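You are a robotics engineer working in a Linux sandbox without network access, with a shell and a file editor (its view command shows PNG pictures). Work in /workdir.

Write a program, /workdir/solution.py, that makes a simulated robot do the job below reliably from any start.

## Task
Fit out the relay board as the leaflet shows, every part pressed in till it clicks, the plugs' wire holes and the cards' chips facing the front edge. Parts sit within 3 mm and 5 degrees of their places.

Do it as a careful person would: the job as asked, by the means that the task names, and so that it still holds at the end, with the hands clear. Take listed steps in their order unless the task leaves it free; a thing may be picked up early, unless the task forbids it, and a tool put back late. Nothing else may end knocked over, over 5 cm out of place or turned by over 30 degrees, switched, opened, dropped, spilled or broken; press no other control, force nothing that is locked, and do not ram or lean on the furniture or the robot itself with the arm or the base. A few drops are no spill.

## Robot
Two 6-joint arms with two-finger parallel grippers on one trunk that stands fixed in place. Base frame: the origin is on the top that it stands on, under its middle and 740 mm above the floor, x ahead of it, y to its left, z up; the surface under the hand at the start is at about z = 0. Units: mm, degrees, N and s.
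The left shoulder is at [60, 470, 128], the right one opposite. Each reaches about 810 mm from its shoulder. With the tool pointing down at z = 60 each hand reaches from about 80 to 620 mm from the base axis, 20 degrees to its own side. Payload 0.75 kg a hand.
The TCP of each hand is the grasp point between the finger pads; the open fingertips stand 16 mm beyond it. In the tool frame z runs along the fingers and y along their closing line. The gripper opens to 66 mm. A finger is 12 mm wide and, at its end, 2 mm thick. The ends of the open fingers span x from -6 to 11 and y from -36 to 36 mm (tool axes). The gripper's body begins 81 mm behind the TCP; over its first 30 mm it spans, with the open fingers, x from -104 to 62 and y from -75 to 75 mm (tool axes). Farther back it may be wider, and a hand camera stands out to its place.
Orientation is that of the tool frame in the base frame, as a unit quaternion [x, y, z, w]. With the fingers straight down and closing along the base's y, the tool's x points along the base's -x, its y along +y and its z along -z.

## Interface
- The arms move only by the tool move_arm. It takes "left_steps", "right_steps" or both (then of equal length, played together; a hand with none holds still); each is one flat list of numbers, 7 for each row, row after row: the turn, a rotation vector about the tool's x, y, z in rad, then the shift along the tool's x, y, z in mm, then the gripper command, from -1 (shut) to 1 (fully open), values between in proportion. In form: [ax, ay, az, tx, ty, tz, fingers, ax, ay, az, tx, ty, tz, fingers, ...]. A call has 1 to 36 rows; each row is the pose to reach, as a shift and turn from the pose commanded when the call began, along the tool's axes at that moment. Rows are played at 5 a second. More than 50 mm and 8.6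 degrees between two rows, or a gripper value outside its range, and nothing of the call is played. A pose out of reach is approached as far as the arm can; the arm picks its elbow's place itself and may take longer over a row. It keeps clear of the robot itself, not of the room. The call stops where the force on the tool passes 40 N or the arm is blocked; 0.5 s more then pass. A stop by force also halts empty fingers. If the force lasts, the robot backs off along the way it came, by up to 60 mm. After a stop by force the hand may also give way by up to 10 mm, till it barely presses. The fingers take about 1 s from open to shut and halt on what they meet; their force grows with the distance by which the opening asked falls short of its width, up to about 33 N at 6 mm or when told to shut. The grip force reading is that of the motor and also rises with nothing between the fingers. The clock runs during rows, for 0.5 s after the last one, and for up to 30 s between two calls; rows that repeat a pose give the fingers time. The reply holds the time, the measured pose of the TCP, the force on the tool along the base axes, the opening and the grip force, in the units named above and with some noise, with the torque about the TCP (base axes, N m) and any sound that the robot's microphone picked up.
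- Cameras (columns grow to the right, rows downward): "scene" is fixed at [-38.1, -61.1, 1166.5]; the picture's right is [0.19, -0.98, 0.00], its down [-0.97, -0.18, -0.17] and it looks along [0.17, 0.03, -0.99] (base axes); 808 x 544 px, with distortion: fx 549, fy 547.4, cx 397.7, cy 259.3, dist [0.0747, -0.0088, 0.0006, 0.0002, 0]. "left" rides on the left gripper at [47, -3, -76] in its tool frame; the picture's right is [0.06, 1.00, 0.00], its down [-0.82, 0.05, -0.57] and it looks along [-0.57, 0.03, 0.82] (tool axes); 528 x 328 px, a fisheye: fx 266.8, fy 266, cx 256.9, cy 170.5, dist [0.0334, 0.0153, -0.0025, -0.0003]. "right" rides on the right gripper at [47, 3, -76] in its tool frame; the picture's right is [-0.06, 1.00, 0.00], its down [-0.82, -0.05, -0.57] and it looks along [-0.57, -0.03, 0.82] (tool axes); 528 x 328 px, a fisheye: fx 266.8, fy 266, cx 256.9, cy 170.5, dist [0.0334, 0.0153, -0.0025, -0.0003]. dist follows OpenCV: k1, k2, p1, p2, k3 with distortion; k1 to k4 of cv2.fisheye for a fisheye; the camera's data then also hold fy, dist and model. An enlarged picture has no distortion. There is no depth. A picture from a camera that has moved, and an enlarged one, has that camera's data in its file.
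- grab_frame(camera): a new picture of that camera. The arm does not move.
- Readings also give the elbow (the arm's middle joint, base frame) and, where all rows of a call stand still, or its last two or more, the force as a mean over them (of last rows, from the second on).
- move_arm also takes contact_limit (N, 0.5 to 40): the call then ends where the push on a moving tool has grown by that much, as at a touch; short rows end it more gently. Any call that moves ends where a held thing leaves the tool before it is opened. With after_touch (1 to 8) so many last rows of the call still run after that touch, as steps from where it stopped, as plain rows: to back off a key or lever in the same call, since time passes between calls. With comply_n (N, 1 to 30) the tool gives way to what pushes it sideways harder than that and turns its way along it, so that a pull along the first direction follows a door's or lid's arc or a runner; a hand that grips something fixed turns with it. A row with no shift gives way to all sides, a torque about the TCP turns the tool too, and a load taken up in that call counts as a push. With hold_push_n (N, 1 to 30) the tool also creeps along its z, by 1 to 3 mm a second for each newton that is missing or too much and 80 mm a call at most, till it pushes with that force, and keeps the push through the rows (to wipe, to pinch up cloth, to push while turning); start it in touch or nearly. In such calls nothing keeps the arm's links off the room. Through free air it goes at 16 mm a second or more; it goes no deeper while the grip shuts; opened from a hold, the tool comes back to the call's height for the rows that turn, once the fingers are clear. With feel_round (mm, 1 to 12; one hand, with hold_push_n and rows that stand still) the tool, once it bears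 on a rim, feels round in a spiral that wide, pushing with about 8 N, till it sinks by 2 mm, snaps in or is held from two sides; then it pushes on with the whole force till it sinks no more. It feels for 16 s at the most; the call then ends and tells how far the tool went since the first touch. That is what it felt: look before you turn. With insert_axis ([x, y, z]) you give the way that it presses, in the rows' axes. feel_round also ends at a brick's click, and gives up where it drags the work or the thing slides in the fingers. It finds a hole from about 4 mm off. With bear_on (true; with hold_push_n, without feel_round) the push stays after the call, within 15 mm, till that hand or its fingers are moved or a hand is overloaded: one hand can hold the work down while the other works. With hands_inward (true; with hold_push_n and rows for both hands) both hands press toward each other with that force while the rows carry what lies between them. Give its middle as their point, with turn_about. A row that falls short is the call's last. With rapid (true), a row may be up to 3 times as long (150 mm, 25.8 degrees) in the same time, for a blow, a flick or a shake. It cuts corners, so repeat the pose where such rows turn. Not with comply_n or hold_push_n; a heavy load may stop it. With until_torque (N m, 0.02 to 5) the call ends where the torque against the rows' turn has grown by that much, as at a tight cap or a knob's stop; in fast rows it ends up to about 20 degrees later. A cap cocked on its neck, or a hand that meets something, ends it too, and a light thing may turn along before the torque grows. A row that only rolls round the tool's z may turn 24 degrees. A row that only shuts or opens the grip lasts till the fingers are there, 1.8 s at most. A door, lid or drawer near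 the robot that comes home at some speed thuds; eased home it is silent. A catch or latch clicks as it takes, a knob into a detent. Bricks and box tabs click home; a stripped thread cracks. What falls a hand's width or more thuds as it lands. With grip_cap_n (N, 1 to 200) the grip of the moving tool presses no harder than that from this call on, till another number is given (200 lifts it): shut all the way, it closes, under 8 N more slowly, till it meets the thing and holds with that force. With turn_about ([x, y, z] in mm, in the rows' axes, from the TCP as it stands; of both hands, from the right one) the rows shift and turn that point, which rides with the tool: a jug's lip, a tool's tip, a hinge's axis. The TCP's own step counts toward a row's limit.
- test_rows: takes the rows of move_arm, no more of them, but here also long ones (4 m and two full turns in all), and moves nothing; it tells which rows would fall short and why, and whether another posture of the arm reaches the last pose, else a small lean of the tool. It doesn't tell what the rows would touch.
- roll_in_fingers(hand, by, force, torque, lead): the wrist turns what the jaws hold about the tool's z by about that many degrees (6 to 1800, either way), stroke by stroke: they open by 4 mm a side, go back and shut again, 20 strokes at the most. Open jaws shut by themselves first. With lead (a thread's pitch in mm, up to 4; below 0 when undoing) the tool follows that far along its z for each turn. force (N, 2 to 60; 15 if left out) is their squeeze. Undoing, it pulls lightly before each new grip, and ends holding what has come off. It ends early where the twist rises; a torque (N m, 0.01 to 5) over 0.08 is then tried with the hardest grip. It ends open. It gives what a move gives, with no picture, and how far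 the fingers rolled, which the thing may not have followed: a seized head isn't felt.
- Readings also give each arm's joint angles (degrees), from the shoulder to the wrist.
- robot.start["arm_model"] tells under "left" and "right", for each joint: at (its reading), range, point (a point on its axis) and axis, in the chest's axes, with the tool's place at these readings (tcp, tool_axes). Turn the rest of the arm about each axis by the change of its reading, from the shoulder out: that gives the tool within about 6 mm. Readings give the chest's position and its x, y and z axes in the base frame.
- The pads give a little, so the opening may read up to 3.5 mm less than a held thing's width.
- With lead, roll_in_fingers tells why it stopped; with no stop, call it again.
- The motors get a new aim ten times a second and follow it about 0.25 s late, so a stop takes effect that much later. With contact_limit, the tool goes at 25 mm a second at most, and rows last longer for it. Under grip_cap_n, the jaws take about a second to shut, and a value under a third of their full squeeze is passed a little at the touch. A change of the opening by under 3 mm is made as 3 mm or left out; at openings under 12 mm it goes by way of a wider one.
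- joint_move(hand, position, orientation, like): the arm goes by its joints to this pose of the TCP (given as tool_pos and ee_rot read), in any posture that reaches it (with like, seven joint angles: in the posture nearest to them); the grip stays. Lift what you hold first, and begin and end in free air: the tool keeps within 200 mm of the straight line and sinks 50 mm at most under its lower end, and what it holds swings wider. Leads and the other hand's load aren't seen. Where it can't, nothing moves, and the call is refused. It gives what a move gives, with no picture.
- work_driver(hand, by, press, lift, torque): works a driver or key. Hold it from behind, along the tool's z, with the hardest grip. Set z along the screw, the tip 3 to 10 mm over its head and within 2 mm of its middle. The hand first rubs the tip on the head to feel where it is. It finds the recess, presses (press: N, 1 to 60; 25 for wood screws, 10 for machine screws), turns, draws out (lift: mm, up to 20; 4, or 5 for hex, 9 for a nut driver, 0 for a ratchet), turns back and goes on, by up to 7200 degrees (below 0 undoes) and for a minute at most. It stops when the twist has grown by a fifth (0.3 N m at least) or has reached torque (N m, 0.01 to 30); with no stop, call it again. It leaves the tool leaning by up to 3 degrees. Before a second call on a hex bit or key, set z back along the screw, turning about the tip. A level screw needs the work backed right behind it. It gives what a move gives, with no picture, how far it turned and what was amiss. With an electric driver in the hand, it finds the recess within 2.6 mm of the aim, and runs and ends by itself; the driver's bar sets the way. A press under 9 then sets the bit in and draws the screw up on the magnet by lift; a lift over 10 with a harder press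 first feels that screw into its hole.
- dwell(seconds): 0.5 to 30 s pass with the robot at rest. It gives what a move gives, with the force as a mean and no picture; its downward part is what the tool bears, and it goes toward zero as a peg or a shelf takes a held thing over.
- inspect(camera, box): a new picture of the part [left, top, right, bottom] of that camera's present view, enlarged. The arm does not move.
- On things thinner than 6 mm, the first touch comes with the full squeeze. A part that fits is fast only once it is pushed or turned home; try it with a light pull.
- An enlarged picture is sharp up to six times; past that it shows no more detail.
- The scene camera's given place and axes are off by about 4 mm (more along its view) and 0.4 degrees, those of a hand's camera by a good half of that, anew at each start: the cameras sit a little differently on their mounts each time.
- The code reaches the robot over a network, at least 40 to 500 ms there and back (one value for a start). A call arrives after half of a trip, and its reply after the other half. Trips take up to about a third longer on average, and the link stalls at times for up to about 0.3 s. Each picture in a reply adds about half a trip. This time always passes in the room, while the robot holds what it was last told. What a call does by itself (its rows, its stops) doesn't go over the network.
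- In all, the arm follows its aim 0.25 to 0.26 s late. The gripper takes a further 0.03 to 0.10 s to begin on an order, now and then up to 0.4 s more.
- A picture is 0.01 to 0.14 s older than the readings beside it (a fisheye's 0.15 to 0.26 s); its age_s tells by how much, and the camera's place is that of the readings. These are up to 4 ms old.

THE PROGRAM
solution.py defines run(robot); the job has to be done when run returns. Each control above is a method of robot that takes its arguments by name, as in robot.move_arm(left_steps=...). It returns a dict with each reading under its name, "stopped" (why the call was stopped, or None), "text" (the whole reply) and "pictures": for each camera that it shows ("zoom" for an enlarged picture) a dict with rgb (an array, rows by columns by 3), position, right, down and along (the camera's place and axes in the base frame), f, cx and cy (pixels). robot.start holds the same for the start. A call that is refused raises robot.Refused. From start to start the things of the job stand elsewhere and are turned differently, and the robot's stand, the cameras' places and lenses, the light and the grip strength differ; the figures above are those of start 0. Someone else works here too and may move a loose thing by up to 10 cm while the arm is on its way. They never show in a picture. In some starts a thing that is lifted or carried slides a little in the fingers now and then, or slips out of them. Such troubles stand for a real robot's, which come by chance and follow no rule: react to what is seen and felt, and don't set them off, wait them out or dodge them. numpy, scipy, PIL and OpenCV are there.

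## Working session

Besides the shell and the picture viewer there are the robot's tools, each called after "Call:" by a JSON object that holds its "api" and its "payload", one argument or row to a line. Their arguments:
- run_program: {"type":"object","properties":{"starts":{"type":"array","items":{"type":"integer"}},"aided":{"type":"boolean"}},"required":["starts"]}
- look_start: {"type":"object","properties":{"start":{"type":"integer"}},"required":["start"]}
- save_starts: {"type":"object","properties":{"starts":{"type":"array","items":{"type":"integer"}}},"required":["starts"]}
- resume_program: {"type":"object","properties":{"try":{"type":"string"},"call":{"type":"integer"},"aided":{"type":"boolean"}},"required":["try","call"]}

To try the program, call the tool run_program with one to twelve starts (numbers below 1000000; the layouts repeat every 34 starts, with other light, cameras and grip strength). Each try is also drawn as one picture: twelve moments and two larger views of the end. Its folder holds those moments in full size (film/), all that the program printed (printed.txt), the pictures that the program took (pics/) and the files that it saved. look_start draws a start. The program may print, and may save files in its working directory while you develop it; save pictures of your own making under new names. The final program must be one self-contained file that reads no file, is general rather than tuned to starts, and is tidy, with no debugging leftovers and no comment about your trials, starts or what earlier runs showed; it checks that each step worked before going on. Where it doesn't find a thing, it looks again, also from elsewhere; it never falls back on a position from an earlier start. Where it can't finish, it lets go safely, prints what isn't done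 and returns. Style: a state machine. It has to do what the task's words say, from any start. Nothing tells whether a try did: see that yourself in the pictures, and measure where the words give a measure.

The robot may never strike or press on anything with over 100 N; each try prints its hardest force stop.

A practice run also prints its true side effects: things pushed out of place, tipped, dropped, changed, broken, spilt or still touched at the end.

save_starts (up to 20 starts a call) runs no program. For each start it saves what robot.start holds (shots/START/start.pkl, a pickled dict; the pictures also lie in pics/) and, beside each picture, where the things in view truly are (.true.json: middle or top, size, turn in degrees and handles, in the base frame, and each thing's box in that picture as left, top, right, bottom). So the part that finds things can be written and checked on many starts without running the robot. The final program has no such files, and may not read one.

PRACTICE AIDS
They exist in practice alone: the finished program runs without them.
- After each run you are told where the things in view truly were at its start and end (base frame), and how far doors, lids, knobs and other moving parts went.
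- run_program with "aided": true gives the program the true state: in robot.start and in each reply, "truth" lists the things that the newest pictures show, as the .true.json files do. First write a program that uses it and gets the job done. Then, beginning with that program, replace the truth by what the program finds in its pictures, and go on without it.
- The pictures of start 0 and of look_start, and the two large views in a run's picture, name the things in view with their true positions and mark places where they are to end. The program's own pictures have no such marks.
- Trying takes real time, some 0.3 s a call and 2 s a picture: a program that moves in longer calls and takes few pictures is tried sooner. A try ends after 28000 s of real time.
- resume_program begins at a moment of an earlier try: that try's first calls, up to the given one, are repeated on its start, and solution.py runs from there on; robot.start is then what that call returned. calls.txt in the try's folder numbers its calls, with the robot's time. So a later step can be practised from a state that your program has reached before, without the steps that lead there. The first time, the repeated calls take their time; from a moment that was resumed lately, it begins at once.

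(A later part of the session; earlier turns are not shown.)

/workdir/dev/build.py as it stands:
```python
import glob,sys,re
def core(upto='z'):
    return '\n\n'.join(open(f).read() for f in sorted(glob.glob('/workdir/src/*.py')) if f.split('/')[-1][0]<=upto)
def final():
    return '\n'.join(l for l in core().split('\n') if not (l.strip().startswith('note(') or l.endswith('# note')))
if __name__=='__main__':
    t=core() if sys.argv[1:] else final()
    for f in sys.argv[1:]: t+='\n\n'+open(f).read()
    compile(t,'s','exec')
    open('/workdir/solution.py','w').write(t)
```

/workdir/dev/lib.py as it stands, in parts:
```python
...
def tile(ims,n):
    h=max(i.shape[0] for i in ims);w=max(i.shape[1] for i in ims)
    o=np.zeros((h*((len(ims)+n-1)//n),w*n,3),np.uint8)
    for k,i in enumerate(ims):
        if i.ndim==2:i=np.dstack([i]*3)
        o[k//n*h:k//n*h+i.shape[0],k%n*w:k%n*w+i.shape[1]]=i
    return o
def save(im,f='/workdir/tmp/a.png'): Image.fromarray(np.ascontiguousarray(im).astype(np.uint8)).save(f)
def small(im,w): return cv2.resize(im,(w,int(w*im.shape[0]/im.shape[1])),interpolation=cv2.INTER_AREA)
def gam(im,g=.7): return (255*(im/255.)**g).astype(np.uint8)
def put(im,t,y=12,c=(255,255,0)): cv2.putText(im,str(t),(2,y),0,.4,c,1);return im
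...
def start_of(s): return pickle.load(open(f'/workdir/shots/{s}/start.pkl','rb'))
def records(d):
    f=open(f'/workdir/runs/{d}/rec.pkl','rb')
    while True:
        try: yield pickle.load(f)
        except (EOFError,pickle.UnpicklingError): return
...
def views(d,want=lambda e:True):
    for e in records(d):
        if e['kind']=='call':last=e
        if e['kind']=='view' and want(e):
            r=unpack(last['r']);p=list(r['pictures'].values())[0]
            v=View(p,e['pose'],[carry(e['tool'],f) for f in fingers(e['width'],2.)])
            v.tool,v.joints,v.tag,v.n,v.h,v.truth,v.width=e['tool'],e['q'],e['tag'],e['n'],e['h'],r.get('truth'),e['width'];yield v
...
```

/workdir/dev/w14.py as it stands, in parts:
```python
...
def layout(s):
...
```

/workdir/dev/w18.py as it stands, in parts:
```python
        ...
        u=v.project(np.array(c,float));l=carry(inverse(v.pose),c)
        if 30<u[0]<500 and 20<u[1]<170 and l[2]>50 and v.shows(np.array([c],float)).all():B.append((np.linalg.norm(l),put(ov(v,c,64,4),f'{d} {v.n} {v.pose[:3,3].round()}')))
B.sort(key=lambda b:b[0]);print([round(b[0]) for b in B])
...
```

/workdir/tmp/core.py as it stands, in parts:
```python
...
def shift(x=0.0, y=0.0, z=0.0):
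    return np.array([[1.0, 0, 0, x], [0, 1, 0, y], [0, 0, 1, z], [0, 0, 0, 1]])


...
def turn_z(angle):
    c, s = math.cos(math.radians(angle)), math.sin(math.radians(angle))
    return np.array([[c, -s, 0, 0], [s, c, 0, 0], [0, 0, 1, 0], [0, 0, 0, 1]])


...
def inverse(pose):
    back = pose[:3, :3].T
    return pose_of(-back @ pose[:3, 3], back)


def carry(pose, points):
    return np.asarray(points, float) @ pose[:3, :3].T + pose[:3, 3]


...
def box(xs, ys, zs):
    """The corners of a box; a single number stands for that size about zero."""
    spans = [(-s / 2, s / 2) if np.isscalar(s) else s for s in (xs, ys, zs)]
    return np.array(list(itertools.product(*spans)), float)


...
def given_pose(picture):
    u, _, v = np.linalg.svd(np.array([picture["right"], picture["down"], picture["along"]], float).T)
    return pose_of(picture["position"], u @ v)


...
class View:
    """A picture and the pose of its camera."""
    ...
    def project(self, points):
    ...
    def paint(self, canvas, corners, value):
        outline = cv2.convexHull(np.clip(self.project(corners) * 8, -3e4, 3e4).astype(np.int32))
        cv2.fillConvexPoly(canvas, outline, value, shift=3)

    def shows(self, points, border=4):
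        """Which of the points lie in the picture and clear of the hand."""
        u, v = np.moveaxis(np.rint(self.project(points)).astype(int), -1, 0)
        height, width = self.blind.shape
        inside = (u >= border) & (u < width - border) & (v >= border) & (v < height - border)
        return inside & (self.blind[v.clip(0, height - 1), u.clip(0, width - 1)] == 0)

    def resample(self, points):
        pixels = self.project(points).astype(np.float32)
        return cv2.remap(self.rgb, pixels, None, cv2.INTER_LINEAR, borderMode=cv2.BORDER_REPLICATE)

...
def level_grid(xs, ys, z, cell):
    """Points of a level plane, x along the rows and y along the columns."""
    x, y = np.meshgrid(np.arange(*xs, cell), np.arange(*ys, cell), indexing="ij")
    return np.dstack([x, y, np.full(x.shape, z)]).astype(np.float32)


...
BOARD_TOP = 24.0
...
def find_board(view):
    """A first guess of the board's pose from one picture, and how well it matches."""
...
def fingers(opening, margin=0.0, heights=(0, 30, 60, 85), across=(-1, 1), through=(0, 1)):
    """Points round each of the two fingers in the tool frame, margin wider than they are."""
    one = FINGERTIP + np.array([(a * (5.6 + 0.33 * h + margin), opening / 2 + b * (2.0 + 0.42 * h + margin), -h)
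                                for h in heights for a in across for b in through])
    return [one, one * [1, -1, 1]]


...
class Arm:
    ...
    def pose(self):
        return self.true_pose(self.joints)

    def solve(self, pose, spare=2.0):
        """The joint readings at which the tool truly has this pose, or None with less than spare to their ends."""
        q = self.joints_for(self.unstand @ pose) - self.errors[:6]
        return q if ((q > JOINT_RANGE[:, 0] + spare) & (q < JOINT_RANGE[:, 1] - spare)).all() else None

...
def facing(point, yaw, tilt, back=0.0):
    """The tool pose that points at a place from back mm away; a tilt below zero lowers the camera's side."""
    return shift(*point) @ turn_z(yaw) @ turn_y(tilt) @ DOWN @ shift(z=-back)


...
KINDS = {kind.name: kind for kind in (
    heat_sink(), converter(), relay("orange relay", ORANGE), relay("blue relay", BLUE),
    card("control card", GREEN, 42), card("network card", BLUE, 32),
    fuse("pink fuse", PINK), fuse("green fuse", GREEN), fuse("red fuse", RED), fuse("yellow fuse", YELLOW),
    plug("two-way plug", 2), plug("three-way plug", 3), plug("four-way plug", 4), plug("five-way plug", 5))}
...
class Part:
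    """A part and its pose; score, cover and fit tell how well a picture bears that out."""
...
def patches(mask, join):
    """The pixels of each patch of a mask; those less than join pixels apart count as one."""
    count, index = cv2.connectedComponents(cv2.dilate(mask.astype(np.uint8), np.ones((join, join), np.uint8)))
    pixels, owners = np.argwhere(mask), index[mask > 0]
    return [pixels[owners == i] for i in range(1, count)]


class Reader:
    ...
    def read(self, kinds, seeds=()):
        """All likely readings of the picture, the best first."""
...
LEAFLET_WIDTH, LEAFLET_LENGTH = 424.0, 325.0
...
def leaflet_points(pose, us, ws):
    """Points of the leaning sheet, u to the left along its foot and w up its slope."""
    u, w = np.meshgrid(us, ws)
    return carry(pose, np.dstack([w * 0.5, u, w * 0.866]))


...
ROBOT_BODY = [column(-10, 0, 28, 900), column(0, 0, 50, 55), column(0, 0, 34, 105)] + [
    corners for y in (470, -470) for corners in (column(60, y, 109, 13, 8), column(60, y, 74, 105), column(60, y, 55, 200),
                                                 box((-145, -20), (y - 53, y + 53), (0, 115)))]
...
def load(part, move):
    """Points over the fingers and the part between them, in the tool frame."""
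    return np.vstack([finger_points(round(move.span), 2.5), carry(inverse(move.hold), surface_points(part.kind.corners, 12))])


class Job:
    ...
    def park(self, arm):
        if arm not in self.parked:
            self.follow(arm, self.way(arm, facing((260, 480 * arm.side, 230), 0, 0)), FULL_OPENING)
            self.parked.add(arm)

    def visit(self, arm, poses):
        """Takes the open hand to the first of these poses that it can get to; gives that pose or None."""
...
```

View /workdir/tmp/a.png

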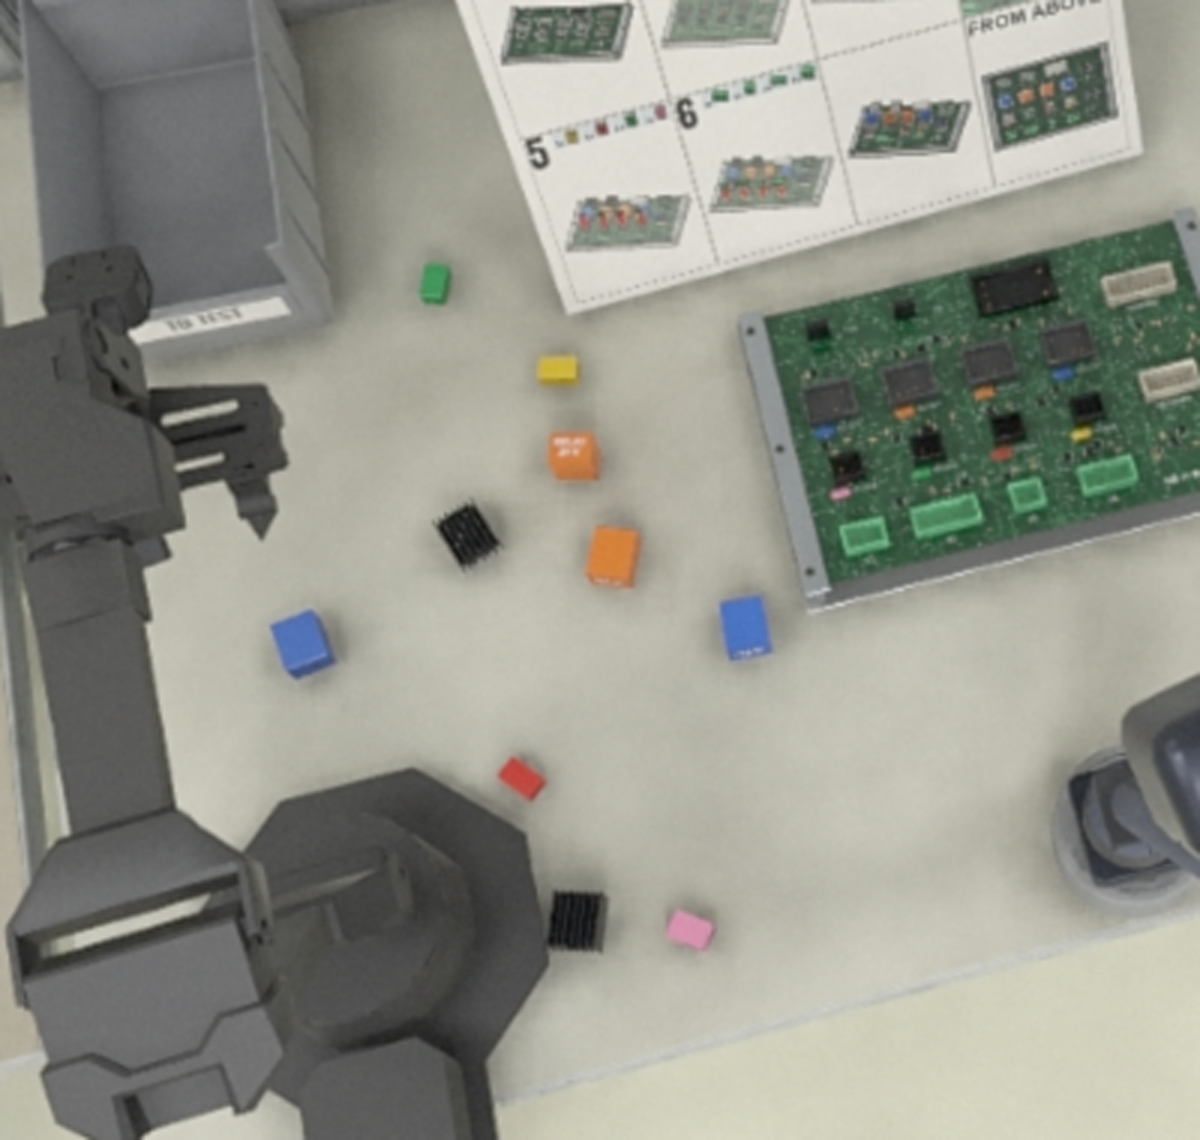

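```bash
cd /workdir/dev; cat > q2.py <<'E'
from lib import *
ims=[]
P=np.array([35,352,11.])
B=[e for e in records('015_start1') if e['kind']=='board'][0]
for v in views('015_start1'):
    if v.fisheye and 74<v.n<352:
        print(v.n,v.h,v.rgb.shape,v.pose[:3,3],v.project(P))
for s in range(0,34,3):
    r=start_of(s);print(s,[(k,p['rgb'].shape,round(p['f']),round(p['cx']),round(p['cy'])) for k,p in r['pictures'].items()])
E
python q2.py
```

```text
77 right (328, 528, 3) [ 360.05 -395.41  278.07] [660.01 -73.99]
80 right (328, 528, 3) [ 352.78 -196.47  286.79] [ 618.1  -132.03]
83 right (328, 528, 3) [ 331.33 -225.02  307.14] [ 607.32 -102.2 ]
86 right (328, 528, 3) [ 285.34 -224.51  310.5 ] [584.31 -54.3 ]
89 right (328, 528, 3) [ 176.67 -124.55  310.89] [559.17  -9.47]
92 right (328, 528, 3) [  98.44 -171.84  305.76] [551.94 164.  ]
96 right (328, 528, 3) [ 126.48 -245.03  309.96] [312.67 345.04]
99 right (328, 528, 3) [ 246.05 -475.31  308.79] [634.78   5.83]
102 right (328, 528, 3) [ 350.13 -474.95  309.47] [641.99 -50.5 ]
105 right (328, 528, 3) [ 184.5  -564.94  309.09] [ 500.79 -232.27]
157 left (328, 528, 3) [360.14 399.82 273.98] [ 231.64 -298.78]
160 left (328, 528, 3) [352.07 199.96 285.31] [ 441.24 -262.12]
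163 left (328, 528, 3) [332.98 228.91 304.24] [ 390.33 -219.22]
166 left (328, 528, 3) [285.39 230.48 309.21] [ 372.79 -133.13]
169 left (328, 528, 3) [174.28 128.72 310.62] [445.61 -31.39]
173 left (328, 528, 3) [ 99.68 175.92 305.88] [383.71 -10.05]
177 left (328, 528, 3) [129.05 246.01 308.07] [171.22 -41.99]
180 left (328, 528, 3) [244.86 480.39 308.47] [ 147.68 -121.47]
183 left (328, 528, 3) [348.19 479.01 309.95] [ 156.72 -212.75]
187 left (328, 528, 3) [180.84 574.7  307.02] [ 216.8  -158.28]
285 right (328, 528, 3) [ 384.61 -442.38  275.74] [676.01  28.86]
289 right (328, 528, 3) [ 360.31 -240.07  287.23] [624.58  41.  ]
293 right (328, 528, 3) [ 309.31 -229.4   306.63] [585.78 102.21]
296 right (328, 528, 3) [ 247.95 -191.97  312.14] [564.81 137.03]
299 right (328, 528, 3) [148.47 -87.28 309.5 ] [539.54 115.45]
303 right (328, 528, 3) [  83.55 -172.79  304.73] [465.4  285.19]
307 right (328, 528, 3) [ 102.13 -245.93  310.42] [164.89 334.7 ]
310 right (328, 528, 3) [ 212.73 -466.75  308.94] [ 554.26 -194.77]
313 right (328, 528, 3) [ 363.66 -511.87  308.38] [646.78 -43.33]
317 right (328, 528, 3) [ 210.26 -570.93  311.39] [ 264.62 -299.92]
322 left (328, 528, 3) [348.65 385.91 275.45] [ 271.93 -299.21]
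325 left (328, 528, 3) [341.72 220.75 285.86] [ 309.92 -296.52]
328 left (328, 528, 3) [305.91 210.95 306.28] [ 419.93 -185.11]
331 left (328, 528, 3) [307.92 233.59 307.99] [ 346.02 -160.46]
334 left (328, 528, 3) [196.21 135.31 308.43] [423.79 -79.  ]
338 left (328, 528, 3) [ 92.88 167.35 306.3 ] [340.78 -59.85]
342 left (328, 528, 3) [128.28 275.75 307.99] [204.67 -44.93]
345 left (328, 528, 3) [237.66 500.48 309.23] [102.82 -88.99]
348 left (328, 528, 3) [318.53 488.58 308.9 ] [ 211.8  -213.55]
351 left (328, 528, 3) [216.21 568.04 308.88] [ 121.86 -129.27]
0 [('scene', (544, 808, 3), 549, 398, 259), ('right', (328, 528, 3), 267, 257, 170), ('left', (328, 528, 3), 267, 257, 170)]
3 [('scene', (544, 808, 3), 704, 398, 259), ('right', (328, 528, 3), 267, 257, 170), ('left', (328, 528, 3), 267, 257, 170)]
6 [('scene', (544, 808, 3), 750, 398, 259), ('right', (328, 528, 3), 267, 257, 170), ('left', (328, 528, 3), 267, 257, 170)]
9 [('scene', (544, 808, 3), 621, 398, 259), ('right', (328, 528, 3), 267, 257, 170), ('left', (328, 528, 3), 267, 257, 170)]
12 [('scene', (544, 808, 3), 604, 398, 259), ('right', (328, 528, 3), 267, 257, 170), ('left', (328, 528, 3), 267, 257, 170)]
15 [('scene', (544, 808, 3), 696, 398, 259), ('right', (328, 528, 3), 267, 257, 170), ('left', (328, 528, 3), 267, 257, 170)]
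18 [('scene', (544, 808, 3), 590, 398, 259), ('right', (328, 528, 3), 267, 257, 170), ('left', (328, 528, 3), 267, 257, 170)]
21 [('scene', (544, 808, 3), 750, 398, 259), ('right', (328, 528, 3), 267, 257, 170), ('left', (328, 528, 3), 267, 257, 170)]
24 [('scene', (544, 808, 3), 750, 398, 259), ('right', (328, 528, 3), 267, 257, 170), ('left', (328, 528, 3), 267, 257, 170)]
27 [('scene', (544, 808, 3), 750, 398, 259), ('right', (328, 528, 3), 267, 257, 170), ('left', (328, 528, 3), 267, 257, 170)]
30 [('scene', (544, 808, 3), 733, 398, 259), ('right', (328, 528, 3), 267, 257, 170), ('left', (328, 528, 3), 267, 257, 170)]
33 [('scene', (544, 808, 3), 664, 398, 259), ('right', (328, 528, 3), 267, 257, 170), ('left', (328, 528, 3), 267, 257, 170)]
```

```bash
cd /workdir/dev; cat > q3.py <<'E'
from lib import *
import sys
out=[]
TT=[]
for s in range(34):
    f=glob.glob(f'/workdir/shots/{s}/pics/*scene*.true.json')[0]
    TT+=[t['centre'][:2] for t in json.load(open(f))['things']]
TT=np.array(TT)
for d in sys.argv[1:]:
    B=[e for e in records(d) if e['kind']=='board'][0]
    grid=level_grid((-60,680),(-720,720),11.,2.)
    cnt=np.zeros(grid.shape[:2]);k=0;started=False
    n0=[int(l.split()[0][1:]) for l in open(f'/workdir/runs/{d}/log.txt') if 'STATE take_stock' in l][0]
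    n1=[int(l.split()[0][1:]) for l in open(f'/workdir/runs/{d}/log.txt') if '] missing' in l][0]
    for v in views(d):
        if v.fisheye and n0<v.n<=n1:
            hidden = [carry(B['board'], box(220, 334, (-BOARD_TOP, 12))),leaflet_points(B['leaflet'], (-218, 218), (-4, LEAFLET_LENGTH)).reshape(-1, 3)]+ROBOT_BODY[1:]
            for c in hidden: v.paint(v.blind,c,1)
            eye=v.pose[:3,3]
            cnt+=v.shows(grid)&(np.hypot(grid[...,0]-eye[0],grid[...,1]-eye[1])<1.4*eye[2])
    im=np.zeros(cnt.shape+(3,),np.uint8);im[...]=np.minimum(cnt,4)[...,None]*60
    for x,y in TT: cv2.circle(im,(int((y+720)/2),int((x+60)/2)),2,(255,0,0),-1)
    im=im[::-1,::-1].copy()
    out.append(im)
save(tile(out,2))
E
python q3.py 015_start1 015_start6 015_start16 015_start24
```

```text
(no output)
```

View /workdir/tmp/a.png

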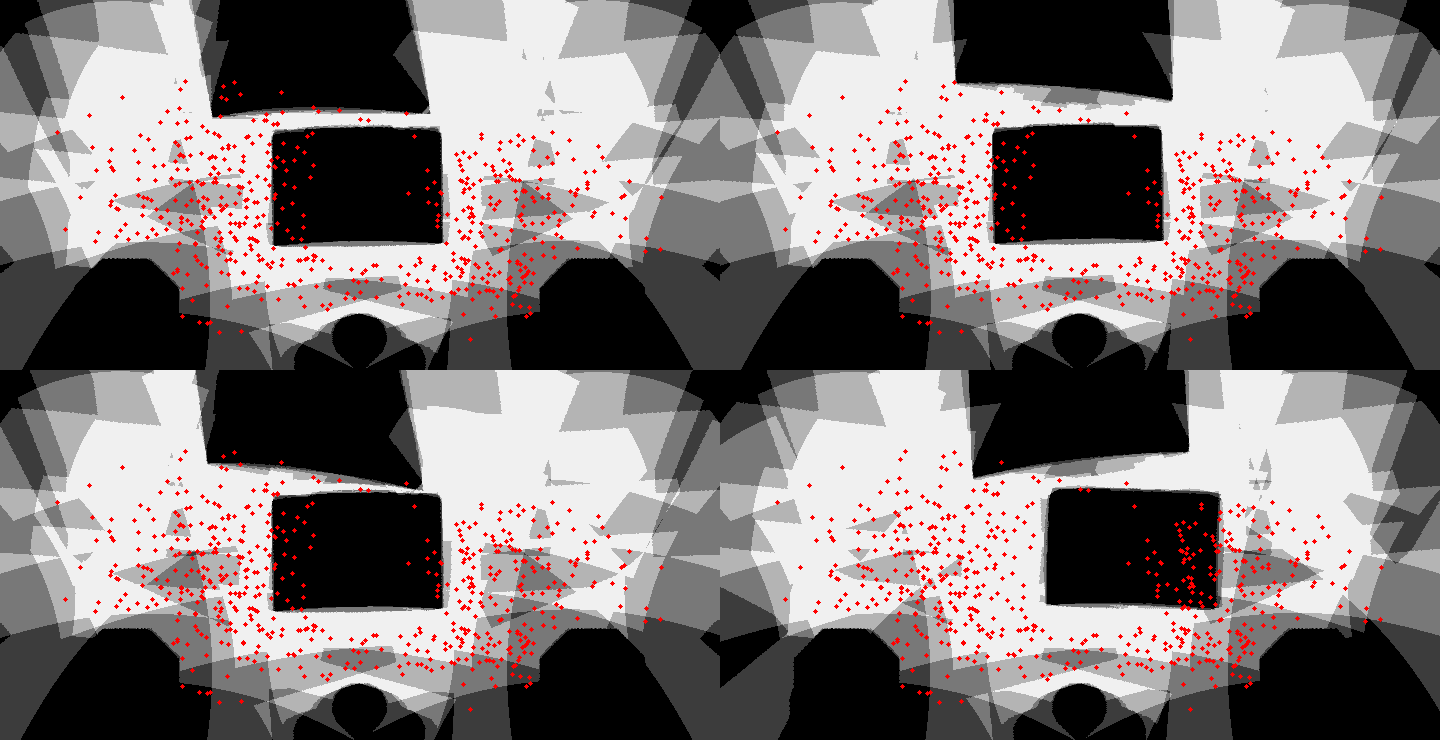

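```bash
cd /workdir/dev; cat w14.py; cat > q4.py <<'E'
from lib import *
ims=[];res={}
for s in range(34):
    r=start_of(s);p=r['pictures']['scene'];v=View(p,given_pose(p))
    board=find_board(v)[0]
    T=json.load(open(glob.glob(f'/workdir/shots/{s}/pics/*scene*.true.json')[0]))['things']
    known=np.array([t['centre'][:2] for t in T])
    grid=level_grid((-60,620),(-700,700),20.,2.)
    rgb=v.resample(grid)
    lv=rgb.astype(float).mean(-1);tab=np.median(lv)
    m=(lv<0.22*tab)&v.shows(grid)
    loc=carry(inverse(board),grid.reshape(-1,3)).reshape(grid.shape)
    m&=~((abs(loc[...,0])<105)&(abs(loc[...,1])<160))
    c=[]
    for cells in patches(m,3):
        if 250<len(cells)*4<2000 and np.ptp(cells,axis=0).max()<32:
            q=grid[tuple(cells.T)].mean(0)
            if np.linalg.norm(known-q[:2],axis=1).min()>25: c.append((round(q[0]),round(q[1]),len(cells)*4,int(np.hypot(q[0]-60,abs(q[1])-470))))
    print(s,c)
E
python q4.py
```

```text
from w3 import *
dump=lambda **k:None
only=lambda todo,tries:todo
Arm.passes=lambda *a:True
def _glide(s,path,opening=None): s.aim=s.joints=path[-1]
Arm.glide=_glide
def layout(s):
    st=start_of(s);job=Job(Fake(st));p=st['pictures']['scene'];v=View(p,given_pose(p))
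    f=f'../tmp/lay{s}.pkl'
    if not os.path.exists(f):pickle.dump((find_board(v)[0],find_leaflet(v)[0]),open(f,'wb'))
    job.board,job.leaflet=pickle.load(open(f,'rb'));job.furnish()
    T=json.load(open(f'../shots/{s}/pics/000_scene.true.json'));T=T if isinstance(T,list) else T['things']
    for t in T:
        k=KINDS[kname(t['name'])];r=k.rests[0] if t['tilt']<5 else min(k.rests[1:],key=lambda r:abs(carry(r,k.corners)[:,2].max()-t['foot_top_z'][1])+abs(r[2,2])*9)
        job.loose.append(Part(k,shift(*t['centre'][:2])@turn_z(t['yaw']-90)@r))
    return job
if __name__=='__main__':
  for s in map(int,sys.argv[1:]):
    job=layout(s);t0=time.process_time();o=[''];job.examine=lambda p:o.append('NONE ')
    for a in job.arms: job.park(a)
    while True:
        st=job.choose()
        if st==job.finish:break
        if st!=job.approach:continue
        m,p=job.move,job.part;a=m.arm
        o.append(('' if p.kind.name==job.socket.takes else '('+p.kind.name+')')+(a.name[0].upper() if m.inserts else a.name[0])+'*'*int(m.cost>15))
        if os.environ.get('V')==job.socket.name:print(p.middle.round(),p.pose[:3,2],'->',m.target[:3,3].round(),m.target[:3,2],m.arm.name,m.hold[:3,2],round(m.cost,1))
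        p.pose=m.target;p.roomy=True;job.parked.discard(a);a.aim=a.solve(m.target@m.hold@shift(z=-STAND_OFF))
        if m.inserts:job.loose.remove(p);job.mounted[job.socket.name]=p;o.append(str(round(math.degrees(math.acos(min(1,-m.hold[2,2])))) or '')+' ')
    print(s,f'{time.process_time()-t0:.0f}s',''.join(o),[len(a.barred) for a in job.arms])
0 [(197, -628, 312, 208), (398, 228, 1168, 415)]
1 [(36, 333, 884, 139), (52, 389, 268, 81), (96, -472, 528, 36), (234, 619, 428, 229)]
2 [(-4, -443, 816, 69), (86, 487, 628, 31), (129, -425, 552, 82), (181, 273, 820, 231), (204, -579, 752, 180), (275, 687, 332, 305), (448, -168, 572, 491), (527, 387, 700, 474)]
3 [(17, -17, 472, 455), (220, -438, 816, 163), (281, 625, 380, 269), (468, 250, 1008, 463)]
4 [(-55, 80, 408, 407), (31, -24, 320, 447), (86, 474, 768, 26), (108, 9, 932, 463), (286, 690, 320, 315), (299, -425, 904, 242), (425, 373, 296, 377), (595, 331, 460, 552)]
5 [(26, -22, 392, 449), (83, 162, 652, 308), (120, -445, 344, 64), (419, 262, 1072, 414), (423, -129, 264, 497)]
6 [(38, 55, 768, 415), (78, 534, 496, 66), (188, 329, 1320, 190)]
7 [(376, -87, 632, 496), (376, -23, 676, 547)]
8 [(-42, 27, 424, 455), (168, -678, 288, 234), (472, 259, 984, 463), (514, -605, 288, 473)]
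9 [(26, -21, 384, 450), (81, -473, 892, 20), (118, -435, 388, 67), (341, 225, 508, 372), (380, 179, 544, 432)]
10 [(-7, -450, 1104, 69), (94, 464, 1472, 34), (231, 199, 876, 320), (251, -419, 928, 198), (444, -48, 260, 570)]
11 []
12 [(41, 304, 924, 166), (69, 531, 748, 62), (437, -673, 260, 428)]
13 [(9, 6, 1176, 467), (24, 64, 652, 407)]
14 [(20, -14, 452, 457), (79, 263, 876, 208), (305, -327, 900, 283)]
15 [(25, -10, 548, 461), (211, -484, 896, 151), (294, 649, 352, 294), (321, 324, 908, 299), (372, 650, 260, 360), (449, 217, 364, 463), (486, 277, 1576, 467)]
16 [(-5, -456, 340, 66), (21, 193, 1060, 280), (121, 665, 544, 203), (330, -680, 364, 342), (438, -165, 920, 485), (536, 532, 328, 480)]
17 [(-6, 449, 740, 69), (-5, -449, 636, 68), (110, -416, 348, 73), (241, -350, 536, 217), (315, 564, 320, 271)]
18 [(61, 232, 844, 238), (163, -660, 316, 216), (314, 673, 268, 324), (370, 570, 316, 325), (455, -682, 276, 448), (613, -638, 420, 578)]
19 [(295, 398, 924, 246), (443, 572, 324, 396), (456, 533, 264, 400), (612, -660, 364, 583)]
20 [(29, -25, 448, 446), (53, -472, 320, 6), (67, 547, 420, 77), (84, 689, 628, 220), (178, 370, 896, 154), (375, 408, 280, 321), (400, 470, 1464, 340), (457, 0, 492, 614)]
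21 [(1, -460, 352, 59), (30, -19, 344, 451), (290, 435, 1136, 232), (401, 355, 952, 359), (454, -151, 296, 506), (466, -93, 308, 554)]
22 [(-11, -463, 560, 71), (16, -13, 520, 458), (26, 282, 820, 191), (86, 594, 364, 126), (391, 78, 256, 512), (526, 37, 332, 635)]
23 [(-29, 421, 1052, 101), (236, -473, 800, 175), (533, 147, 1660, 572)]
24 [(-8, -453, 620, 70), (28, 259, 848, 213), (240, 448, 576, 181), (385, 81, 704, 506), (421, -278, 912, 408), (455, 16, 824, 601), (444, -196, 312, 471)]
25 [(7, -17, 652, 455), (-3, -474, 580, 63), (14, 18, 272, 454), (66, 499, 404, 29), (136, 317, 1536, 170), (228, -414, 300, 177), (606, -522, 340, 548)]
26 [(-11, -456, 564, 72), (27, 109, 816, 361), (56, 400, 560, 70), (76, 470, 892, 16), (300, -598, 484, 271), (384, 612, 324, 353), (398, -542, 252, 345), (488, 242, 352, 485), (569, 220, 396, 567)]
27 [(-11, -443, 620, 76), (56, 415, 376, 54), (116, -419, 440, 75), (144, 5, 880, 472), (261, 551, 264, 216), (437, 163, 284, 486), (456, 66, 292, 566)]
28 [(87, 540, 348, 75), (169, 358, 932, 155), (522, 451, 1068, 461), (609, 392, 264, 554)]
29 [(-5, -22, 732, 452), (12, 20, 468, 452), (77, 684, 644, 214), (95, 517, 540, 58), (110, -22, 984, 451), (116, -151, 1324, 323), (266, -393, 288, 220), (342, -372, 464, 299), (405, -262, 1296, 403)]
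30 [(-19, -446, 896, 82), (235, -462, 620, 175), (383, 37, 360, 540)]
31 [(73, 459, 424, 17), (106, 8, 840, 464), (264, 657, 476, 276), (375, 595, 468, 338), (392, -678, 380, 391), (474, -248, 460, 469)]
32 [(98, -466, 280, 37), (284, -386, 1616, 239), (461, 613, 288, 425), (486, 268, 1288, 472), (479, 506, 516, 420), (609, 499, 260, 550)]
33 [(65, 673, 396, 202), (218, 550, 864, 177), (371, 664, 268, 366), (591, 592, 1396, 544)]
```

```bash
cd /workdir/dev; cat > q5.py <<'E'
from w14 import *
cand={0:(398,228),1:(36,333),2:(181,273),3:(468,250),4:(108,9),5:(419,262),6:(188,329),8:(472,259),10:(231,199),12:(41,304),14:(79,263),15:(321,324),16:(21,193),18:(61,232),19:(295,398),20:(178,370),21:(401,355),22:(26,282),24:(28,259),25:(136,317),26:(27,109),27:(144,5),28:(169,358),29:(110,-22),31:(106,8),32:(486,268)}
ims=[];res={}
for s,c in cand.items():
    r=start_of(s);p=r['pictures']['scene'];v=View(p,given_pose(p))
    T=json.load(open(glob.glob(f'/workdir/shots/{s}/pics/*scene*.true.json')[0]))['things']
    # offset of the camera: true boxes against projected true middles
    d=np.median([np.array([(t['box'][0]+t['box'][2])/2,(t['box'][1]+t['box'][3])/2])-v.project(np.array(t['centre'])) for t in T],axis=0)
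    u=v.project(np.array([*c,20.]))
    q=np.array([*c,14.])
    for _ in range(20):
        e=u-d-v.project(q);J=np.array([v.project(q+k)-v.project(q) for k in np.eye(3)[:2]]).T;q[:2]+=np.linalg.solve(J,e)
    res[s]=q[:2].round().tolist()
    v.centre=v.centre+d
    g=level_grid((q[0]-50,q[0]+50),(q[1]-50,q[1]+50),14.,.5)
    ims.append(put(gam(v.resample(g)[::-1,::-1].copy(),.55),f'{s} {q[:2].round()} R{np.hypot(q[0]-60,q[1]-470):.0f}'))
save(tile(ims,7));print(res)
E
python q5.py
```

```text
Traceback (most recent call last):
  File "/workdir/dev/q5.py", line 8, in <module>
    d=np.median([np.array([(t['box'][0]+t['box'][2])/2,(t['box'][1]+t['box'][3])/2])-v.project(np.array(t['centre'])) for t in T],axis=0)
                            ~^^^^^^^
KeyError: 'box'
```

View /workdir/tmp/a.png

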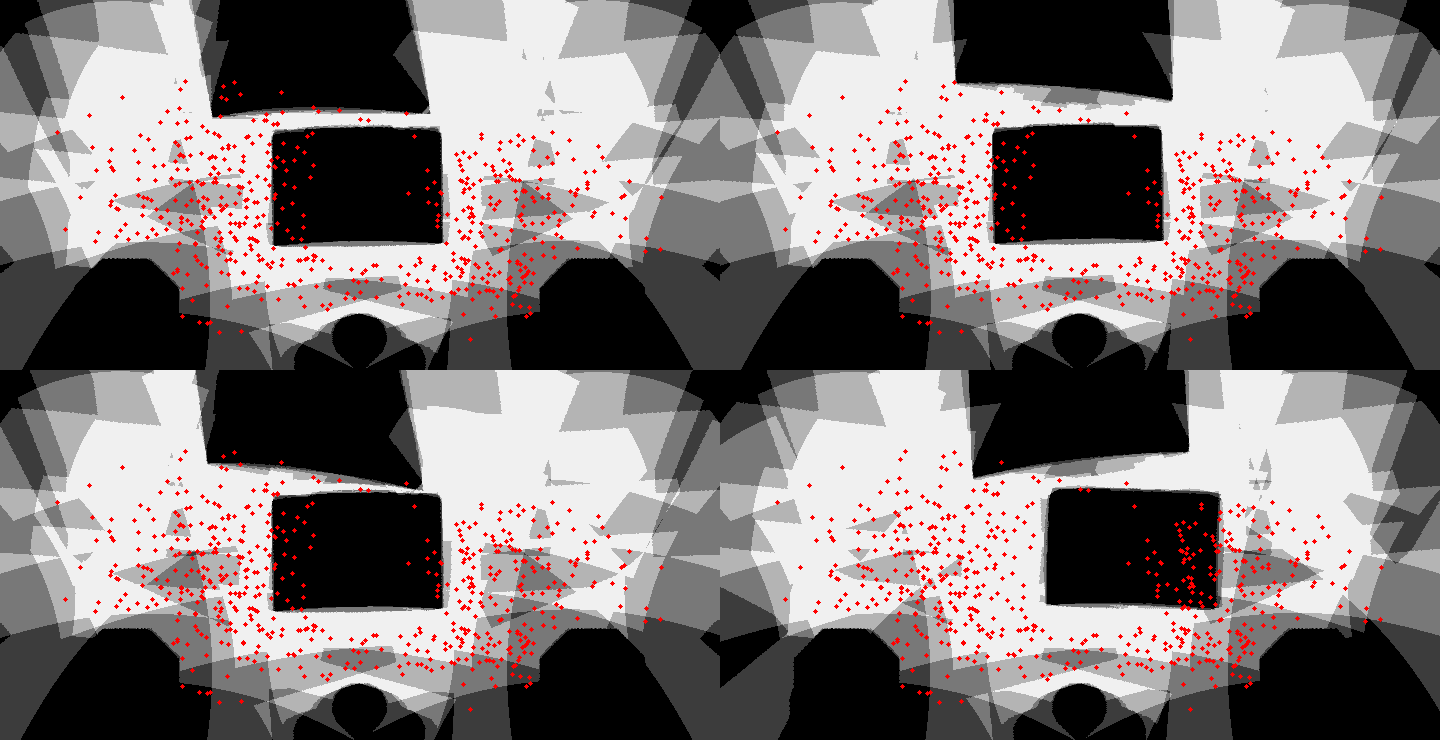

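```bash
cd /workdir/dev; sed -i "s/for t in T\],axis=0)/for t in T if 'box' in t],axis=0)/" q5.py; python q5.py
```

```text
{0: [401.0, 231.0], 1: [38.0, 346.0], 2: [173.0, 264.0], 3: [473.0, 252.0], 4: [103.0, 7.0], 5: [418.0, 268.0], 6: [190.0, 337.0], 8: [489.0, 247.0], 10: [221.0, 202.0], 12: [37.0, 307.0], 14: [79.0, 258.0], 15: [317.0, 318.0], 16: [24.0, 205.0], 18: [61.0, 228.0], 19: [300.0, 403.0], 20: [174.0, 379.0], 21: [396.0, 356.0], 22: [27.0, 285.0], 24: [28.0, 262.0], 25: [141.0, 325.0], 26: [31.0, 114.0], 27: [146.0, -5.0], 28: [160.0, 358.0], 29: [131.0, -6.0], 31: [106.0, 10.0], 32: [487.0, 275.0]}
```

View /workdir/tmp/a.png

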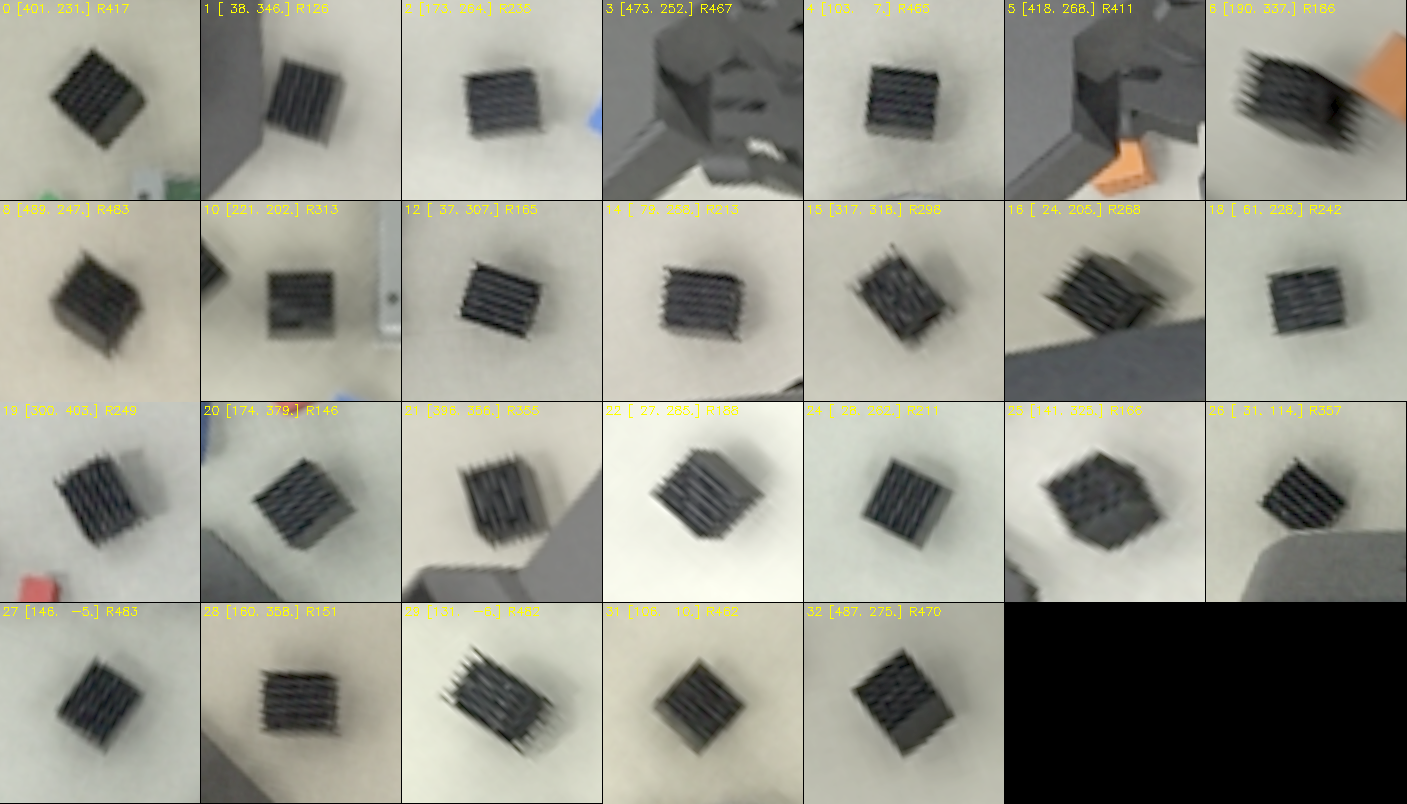

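```bash
cd /workdir/dev; python - <<'E'
import re
s=open('w14.py').read()
s=s.replace("    return job\n","""    if s in SECOND:
        x,y,h=SECOND[s];k=KINDS['heat sink'];job.loose.append(Part(k,shift(x,y)@turn_z(h+float(os.environ.get('FLIP',0)))@k.rests[1]))
    return job
""").replace("def layout","SECOND={0:(401,231,-45),1:(38,346,-15),2:(173,264,95),4:(103,7,85),8:(489,247,-45),10:(221,202,90),12:(37,307,72),14:(79,258,87),15:(317,318,35),16:(24,205,50),18:(61,228,98),19:(300,403,28),20:(174,379,-55),21:(396,356,15),22:(27,285,48),24:(28,262,-25),26:(31,114,50),27:(146,-5,-38),28:(160,358,90),31:(106,10,45),32:(487,275,-55)}\ndef layout")
open('w14.py','w').write(s)
E
nproc; (V=Q2 python w14.py 1 & FLIP=180 V=Q2 python w14.py 1 & python w14.py 12 20 & python w14.py 28 22; wait)
```

```text
2
[ 38. 346.  12.] [-0.97  0.26  0.  ] -> [116. 234.  12.] [-0.94  0.33  0.  ] left [ 0.96 -0.28  0.  ] 4.8
[100. 240.  12.] [-0.94  0.33  0.  ] -> [ 80. 220.   0.] [0. 0. 1.] left [ 0.78  0.   -0.63] 3.4
[ 80. 220.  17.] [0. 0. 1.] -> [382.  43.  26.] [0. 0. 1.] left [ 0.  0. -1.] 0.0
1 21s (green fuse)l*llL llL R L lL lL lL16 R rR lL lL llL llL8 llL rrR R R  [0, 0]
[ 38. 346.  12.] [ 0.97 -0.26  0.  ] -> [ 87. 229.  12.] [0.76 0.65 0.  ] left [ 0.96  0.28 -0.  ] 4.8
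[100. 240.  12.] [0.76 0.65 0.  ] -> [ 80. 220.   0.] [0. 0. 1.] left [ 0.78  0.   -0.63] 3.4
[ 80. 220.  17.] [0. 0. 1.] -> [382.  43.  26.] [0. 0. 1.] left [ 0.  0. -1.] 0.0
1 22s (green fuse)l*llL llL R L lL lL lL16 R rR lL lL llL llL8 llL rrR R R  [0, 0]
12 24s lL llL R24 L llL llL llL R R llL lL llL llL L16 rR24 R16 R  [0, 0]
20 21s lL lL R lL llL llL lL16 R R llL lL llL llL8 R16 rR R rR  [0, 0]
28 21s llL llL R L lL L L16 R R lL lL llL llL8 R24 rrR8 rrR R  [0, 0]
22 26s llL llL24 R L8 L24 L lR rrR R llL llL llL16 llL24 R rR rrR rR  [0, 0]
```

```bash
cd /workdir/dev; cat > q6.py <<'E'
from lib import *
ims=[]
for d in ('015_start1','015_start24','015_start6','015_start16'):
  for v in views(d):
    if v.n<75:continue
    P=np.array([[60,365,6.],[135,395,6.],[165,470,6.],[60,-365,6.],[135,-395,6.],[165,-470,6.]])
    loc=carry(inverse(v.pose),P)
    if (v.shows(P,10)&(loc[:,2]>0)&(np.linalg.norm(loc,axis=1)<420)).any():
        im=gam(v.rgb.copy(),.6)
        for c in ROBOT_BODY[3:]:
            if c[:,2].max()<110 and np.linalg.norm(c.mean(0)-v.pose[:3,3])<500:
                u=v.project(c);cv2.polylines(im,[cv2.convexHull((u*8).astype(np.int32))],True,(255,0,255),1,cv2.LINE_AA,3)
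        ims.append(put(small(im,450) if im.shape[1]!=im.shape[0] else small(im,330),f'{d} {v.n}'))
print(len(ims));save(tile(ims[:12],4))
E
python q6.py
```

```text
24
```

View /workdir/tmp/a.png

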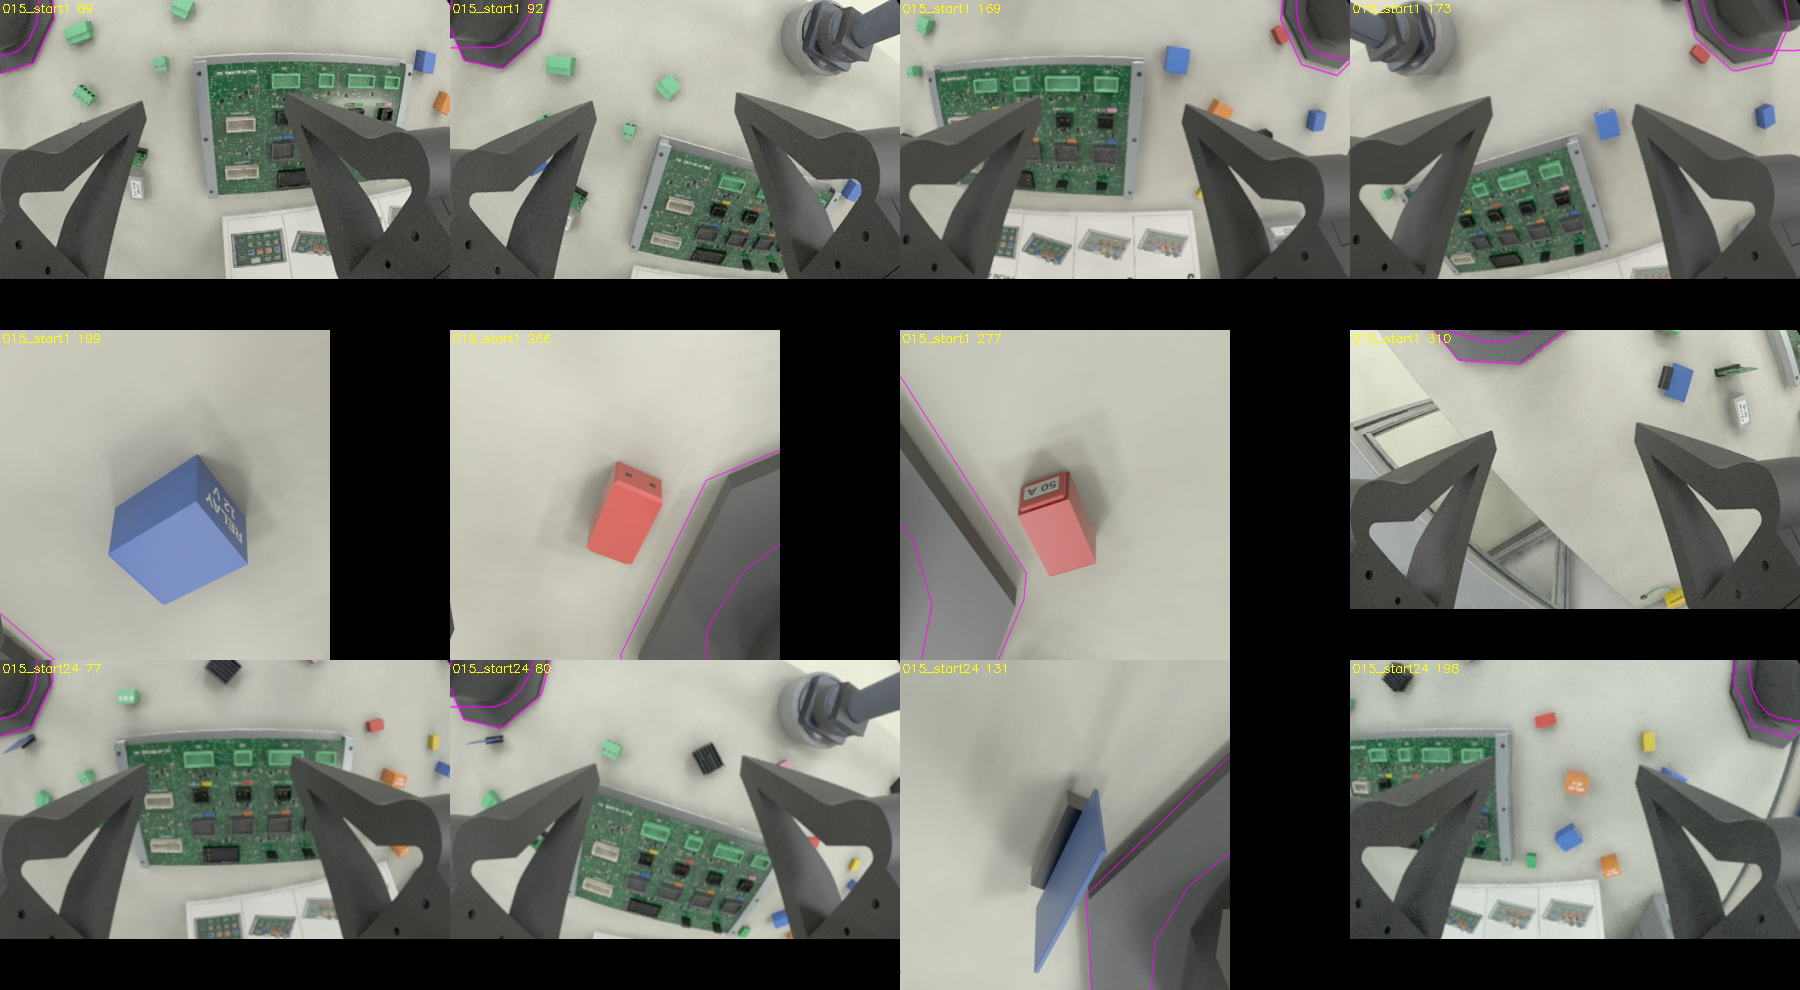

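```bash
cd /workdir/dev; cat > q7.py <<'E'
from w14 import *
TT=[]
for s in range(34):
    TT+=[t['centre'][:2] for t in json.load(open(glob.glob(f'/workdir/shots/{s}/pics/*scene*.true.json')[0]))['things']]
TT+=[v[:2] for v in SECOND.values()]
def cover(s,VIEWS):
    job=layout(s);job.loose=[];st=job.robot.start
    grid=level_grid((-60,680),(-720,720),11.,2.);cnt=np.zeros(grid.shape[:2])
    for a in job.arms: job.park(a)
    for arm in job.arms:
        for x,y,yaw,tilt in VIEWS:
            place=np.array([x,y*arm.side,0.]);place[1]=np.clip(place[1],job.board[1,3]-560,job.board[1,3]+560);yaw*=arm.side
            poses=[facing(place, yaw + turn, tilt + lean, back) @ shift(-10) for lean in (0, -15, 15, -30) for turn in (0, 40, -40, 90, -90) for back in (230, 170)]
            pose=job.visit(arm,poses)
            k=[i for i,p in enumerate(poses) if p is pose]
            if k!=[0]:print(s,arm.name,(x,y),k)
            if pose is None:continue
            v=View(st['pictures'][arm.name],pose@arm.mount,[carry(pose@shift(z=1),f) for f in fingers(65,1.)])
            for c in [carry(job.board, box(220, 334, (-BOARD_TOP, 12))),leaflet_points(job.leaflet, (-218, 218), (-4, LEAFLET_LENGTH)).reshape(-1, 3)]+ROBOT_BODY[1:]: v.paint(v.blind,c,1)
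            eye=v.pose[:3,3]
            cnt+=v.shows(grid)&(np.hypot(grid[...,0]-eye[0],grid[...,1]-eye[1])<1.4*eye[2])
    im=np.zeros(cnt.shape+(3,),np.uint8);im[...]=np.minimum(cnt,4)[...,None]*60
    for x,y in TT: cv2.circle(im,(int((y+720)/2),int((x+60)/2)),2,(255,0,0),-1)
    return im[::-1,::-1].copy()
base=((500, 400, 0, -20), (470, 200, 0, -15), (370, 230, 0, 0), (270, 230, 0, 10), (160, 130, 0, 10))
end=((230, 480, 0, 10), (360, 480, 0, 5), (170, 640, 45, 10))
save(tile([cover(1,base+x+end) for x in (
 ((60, 190, -20, 15),(0,260,20,10), (130, 260, -90, 10)),
 ((60, 190, -20, 15),(60,260,90,10), (130, 260, -90, 10)),
 ((60, 190, -20, 15),(20,250,50,15), (130, 260, -90, 10)),
 ((10, 230, 10, 15), (100,280,75,10),(130, 260, -90, 10)))],2))
E
python q7.py
```

```text
1 left (60, 260) [2]
1 right (60, 260) [2]
```

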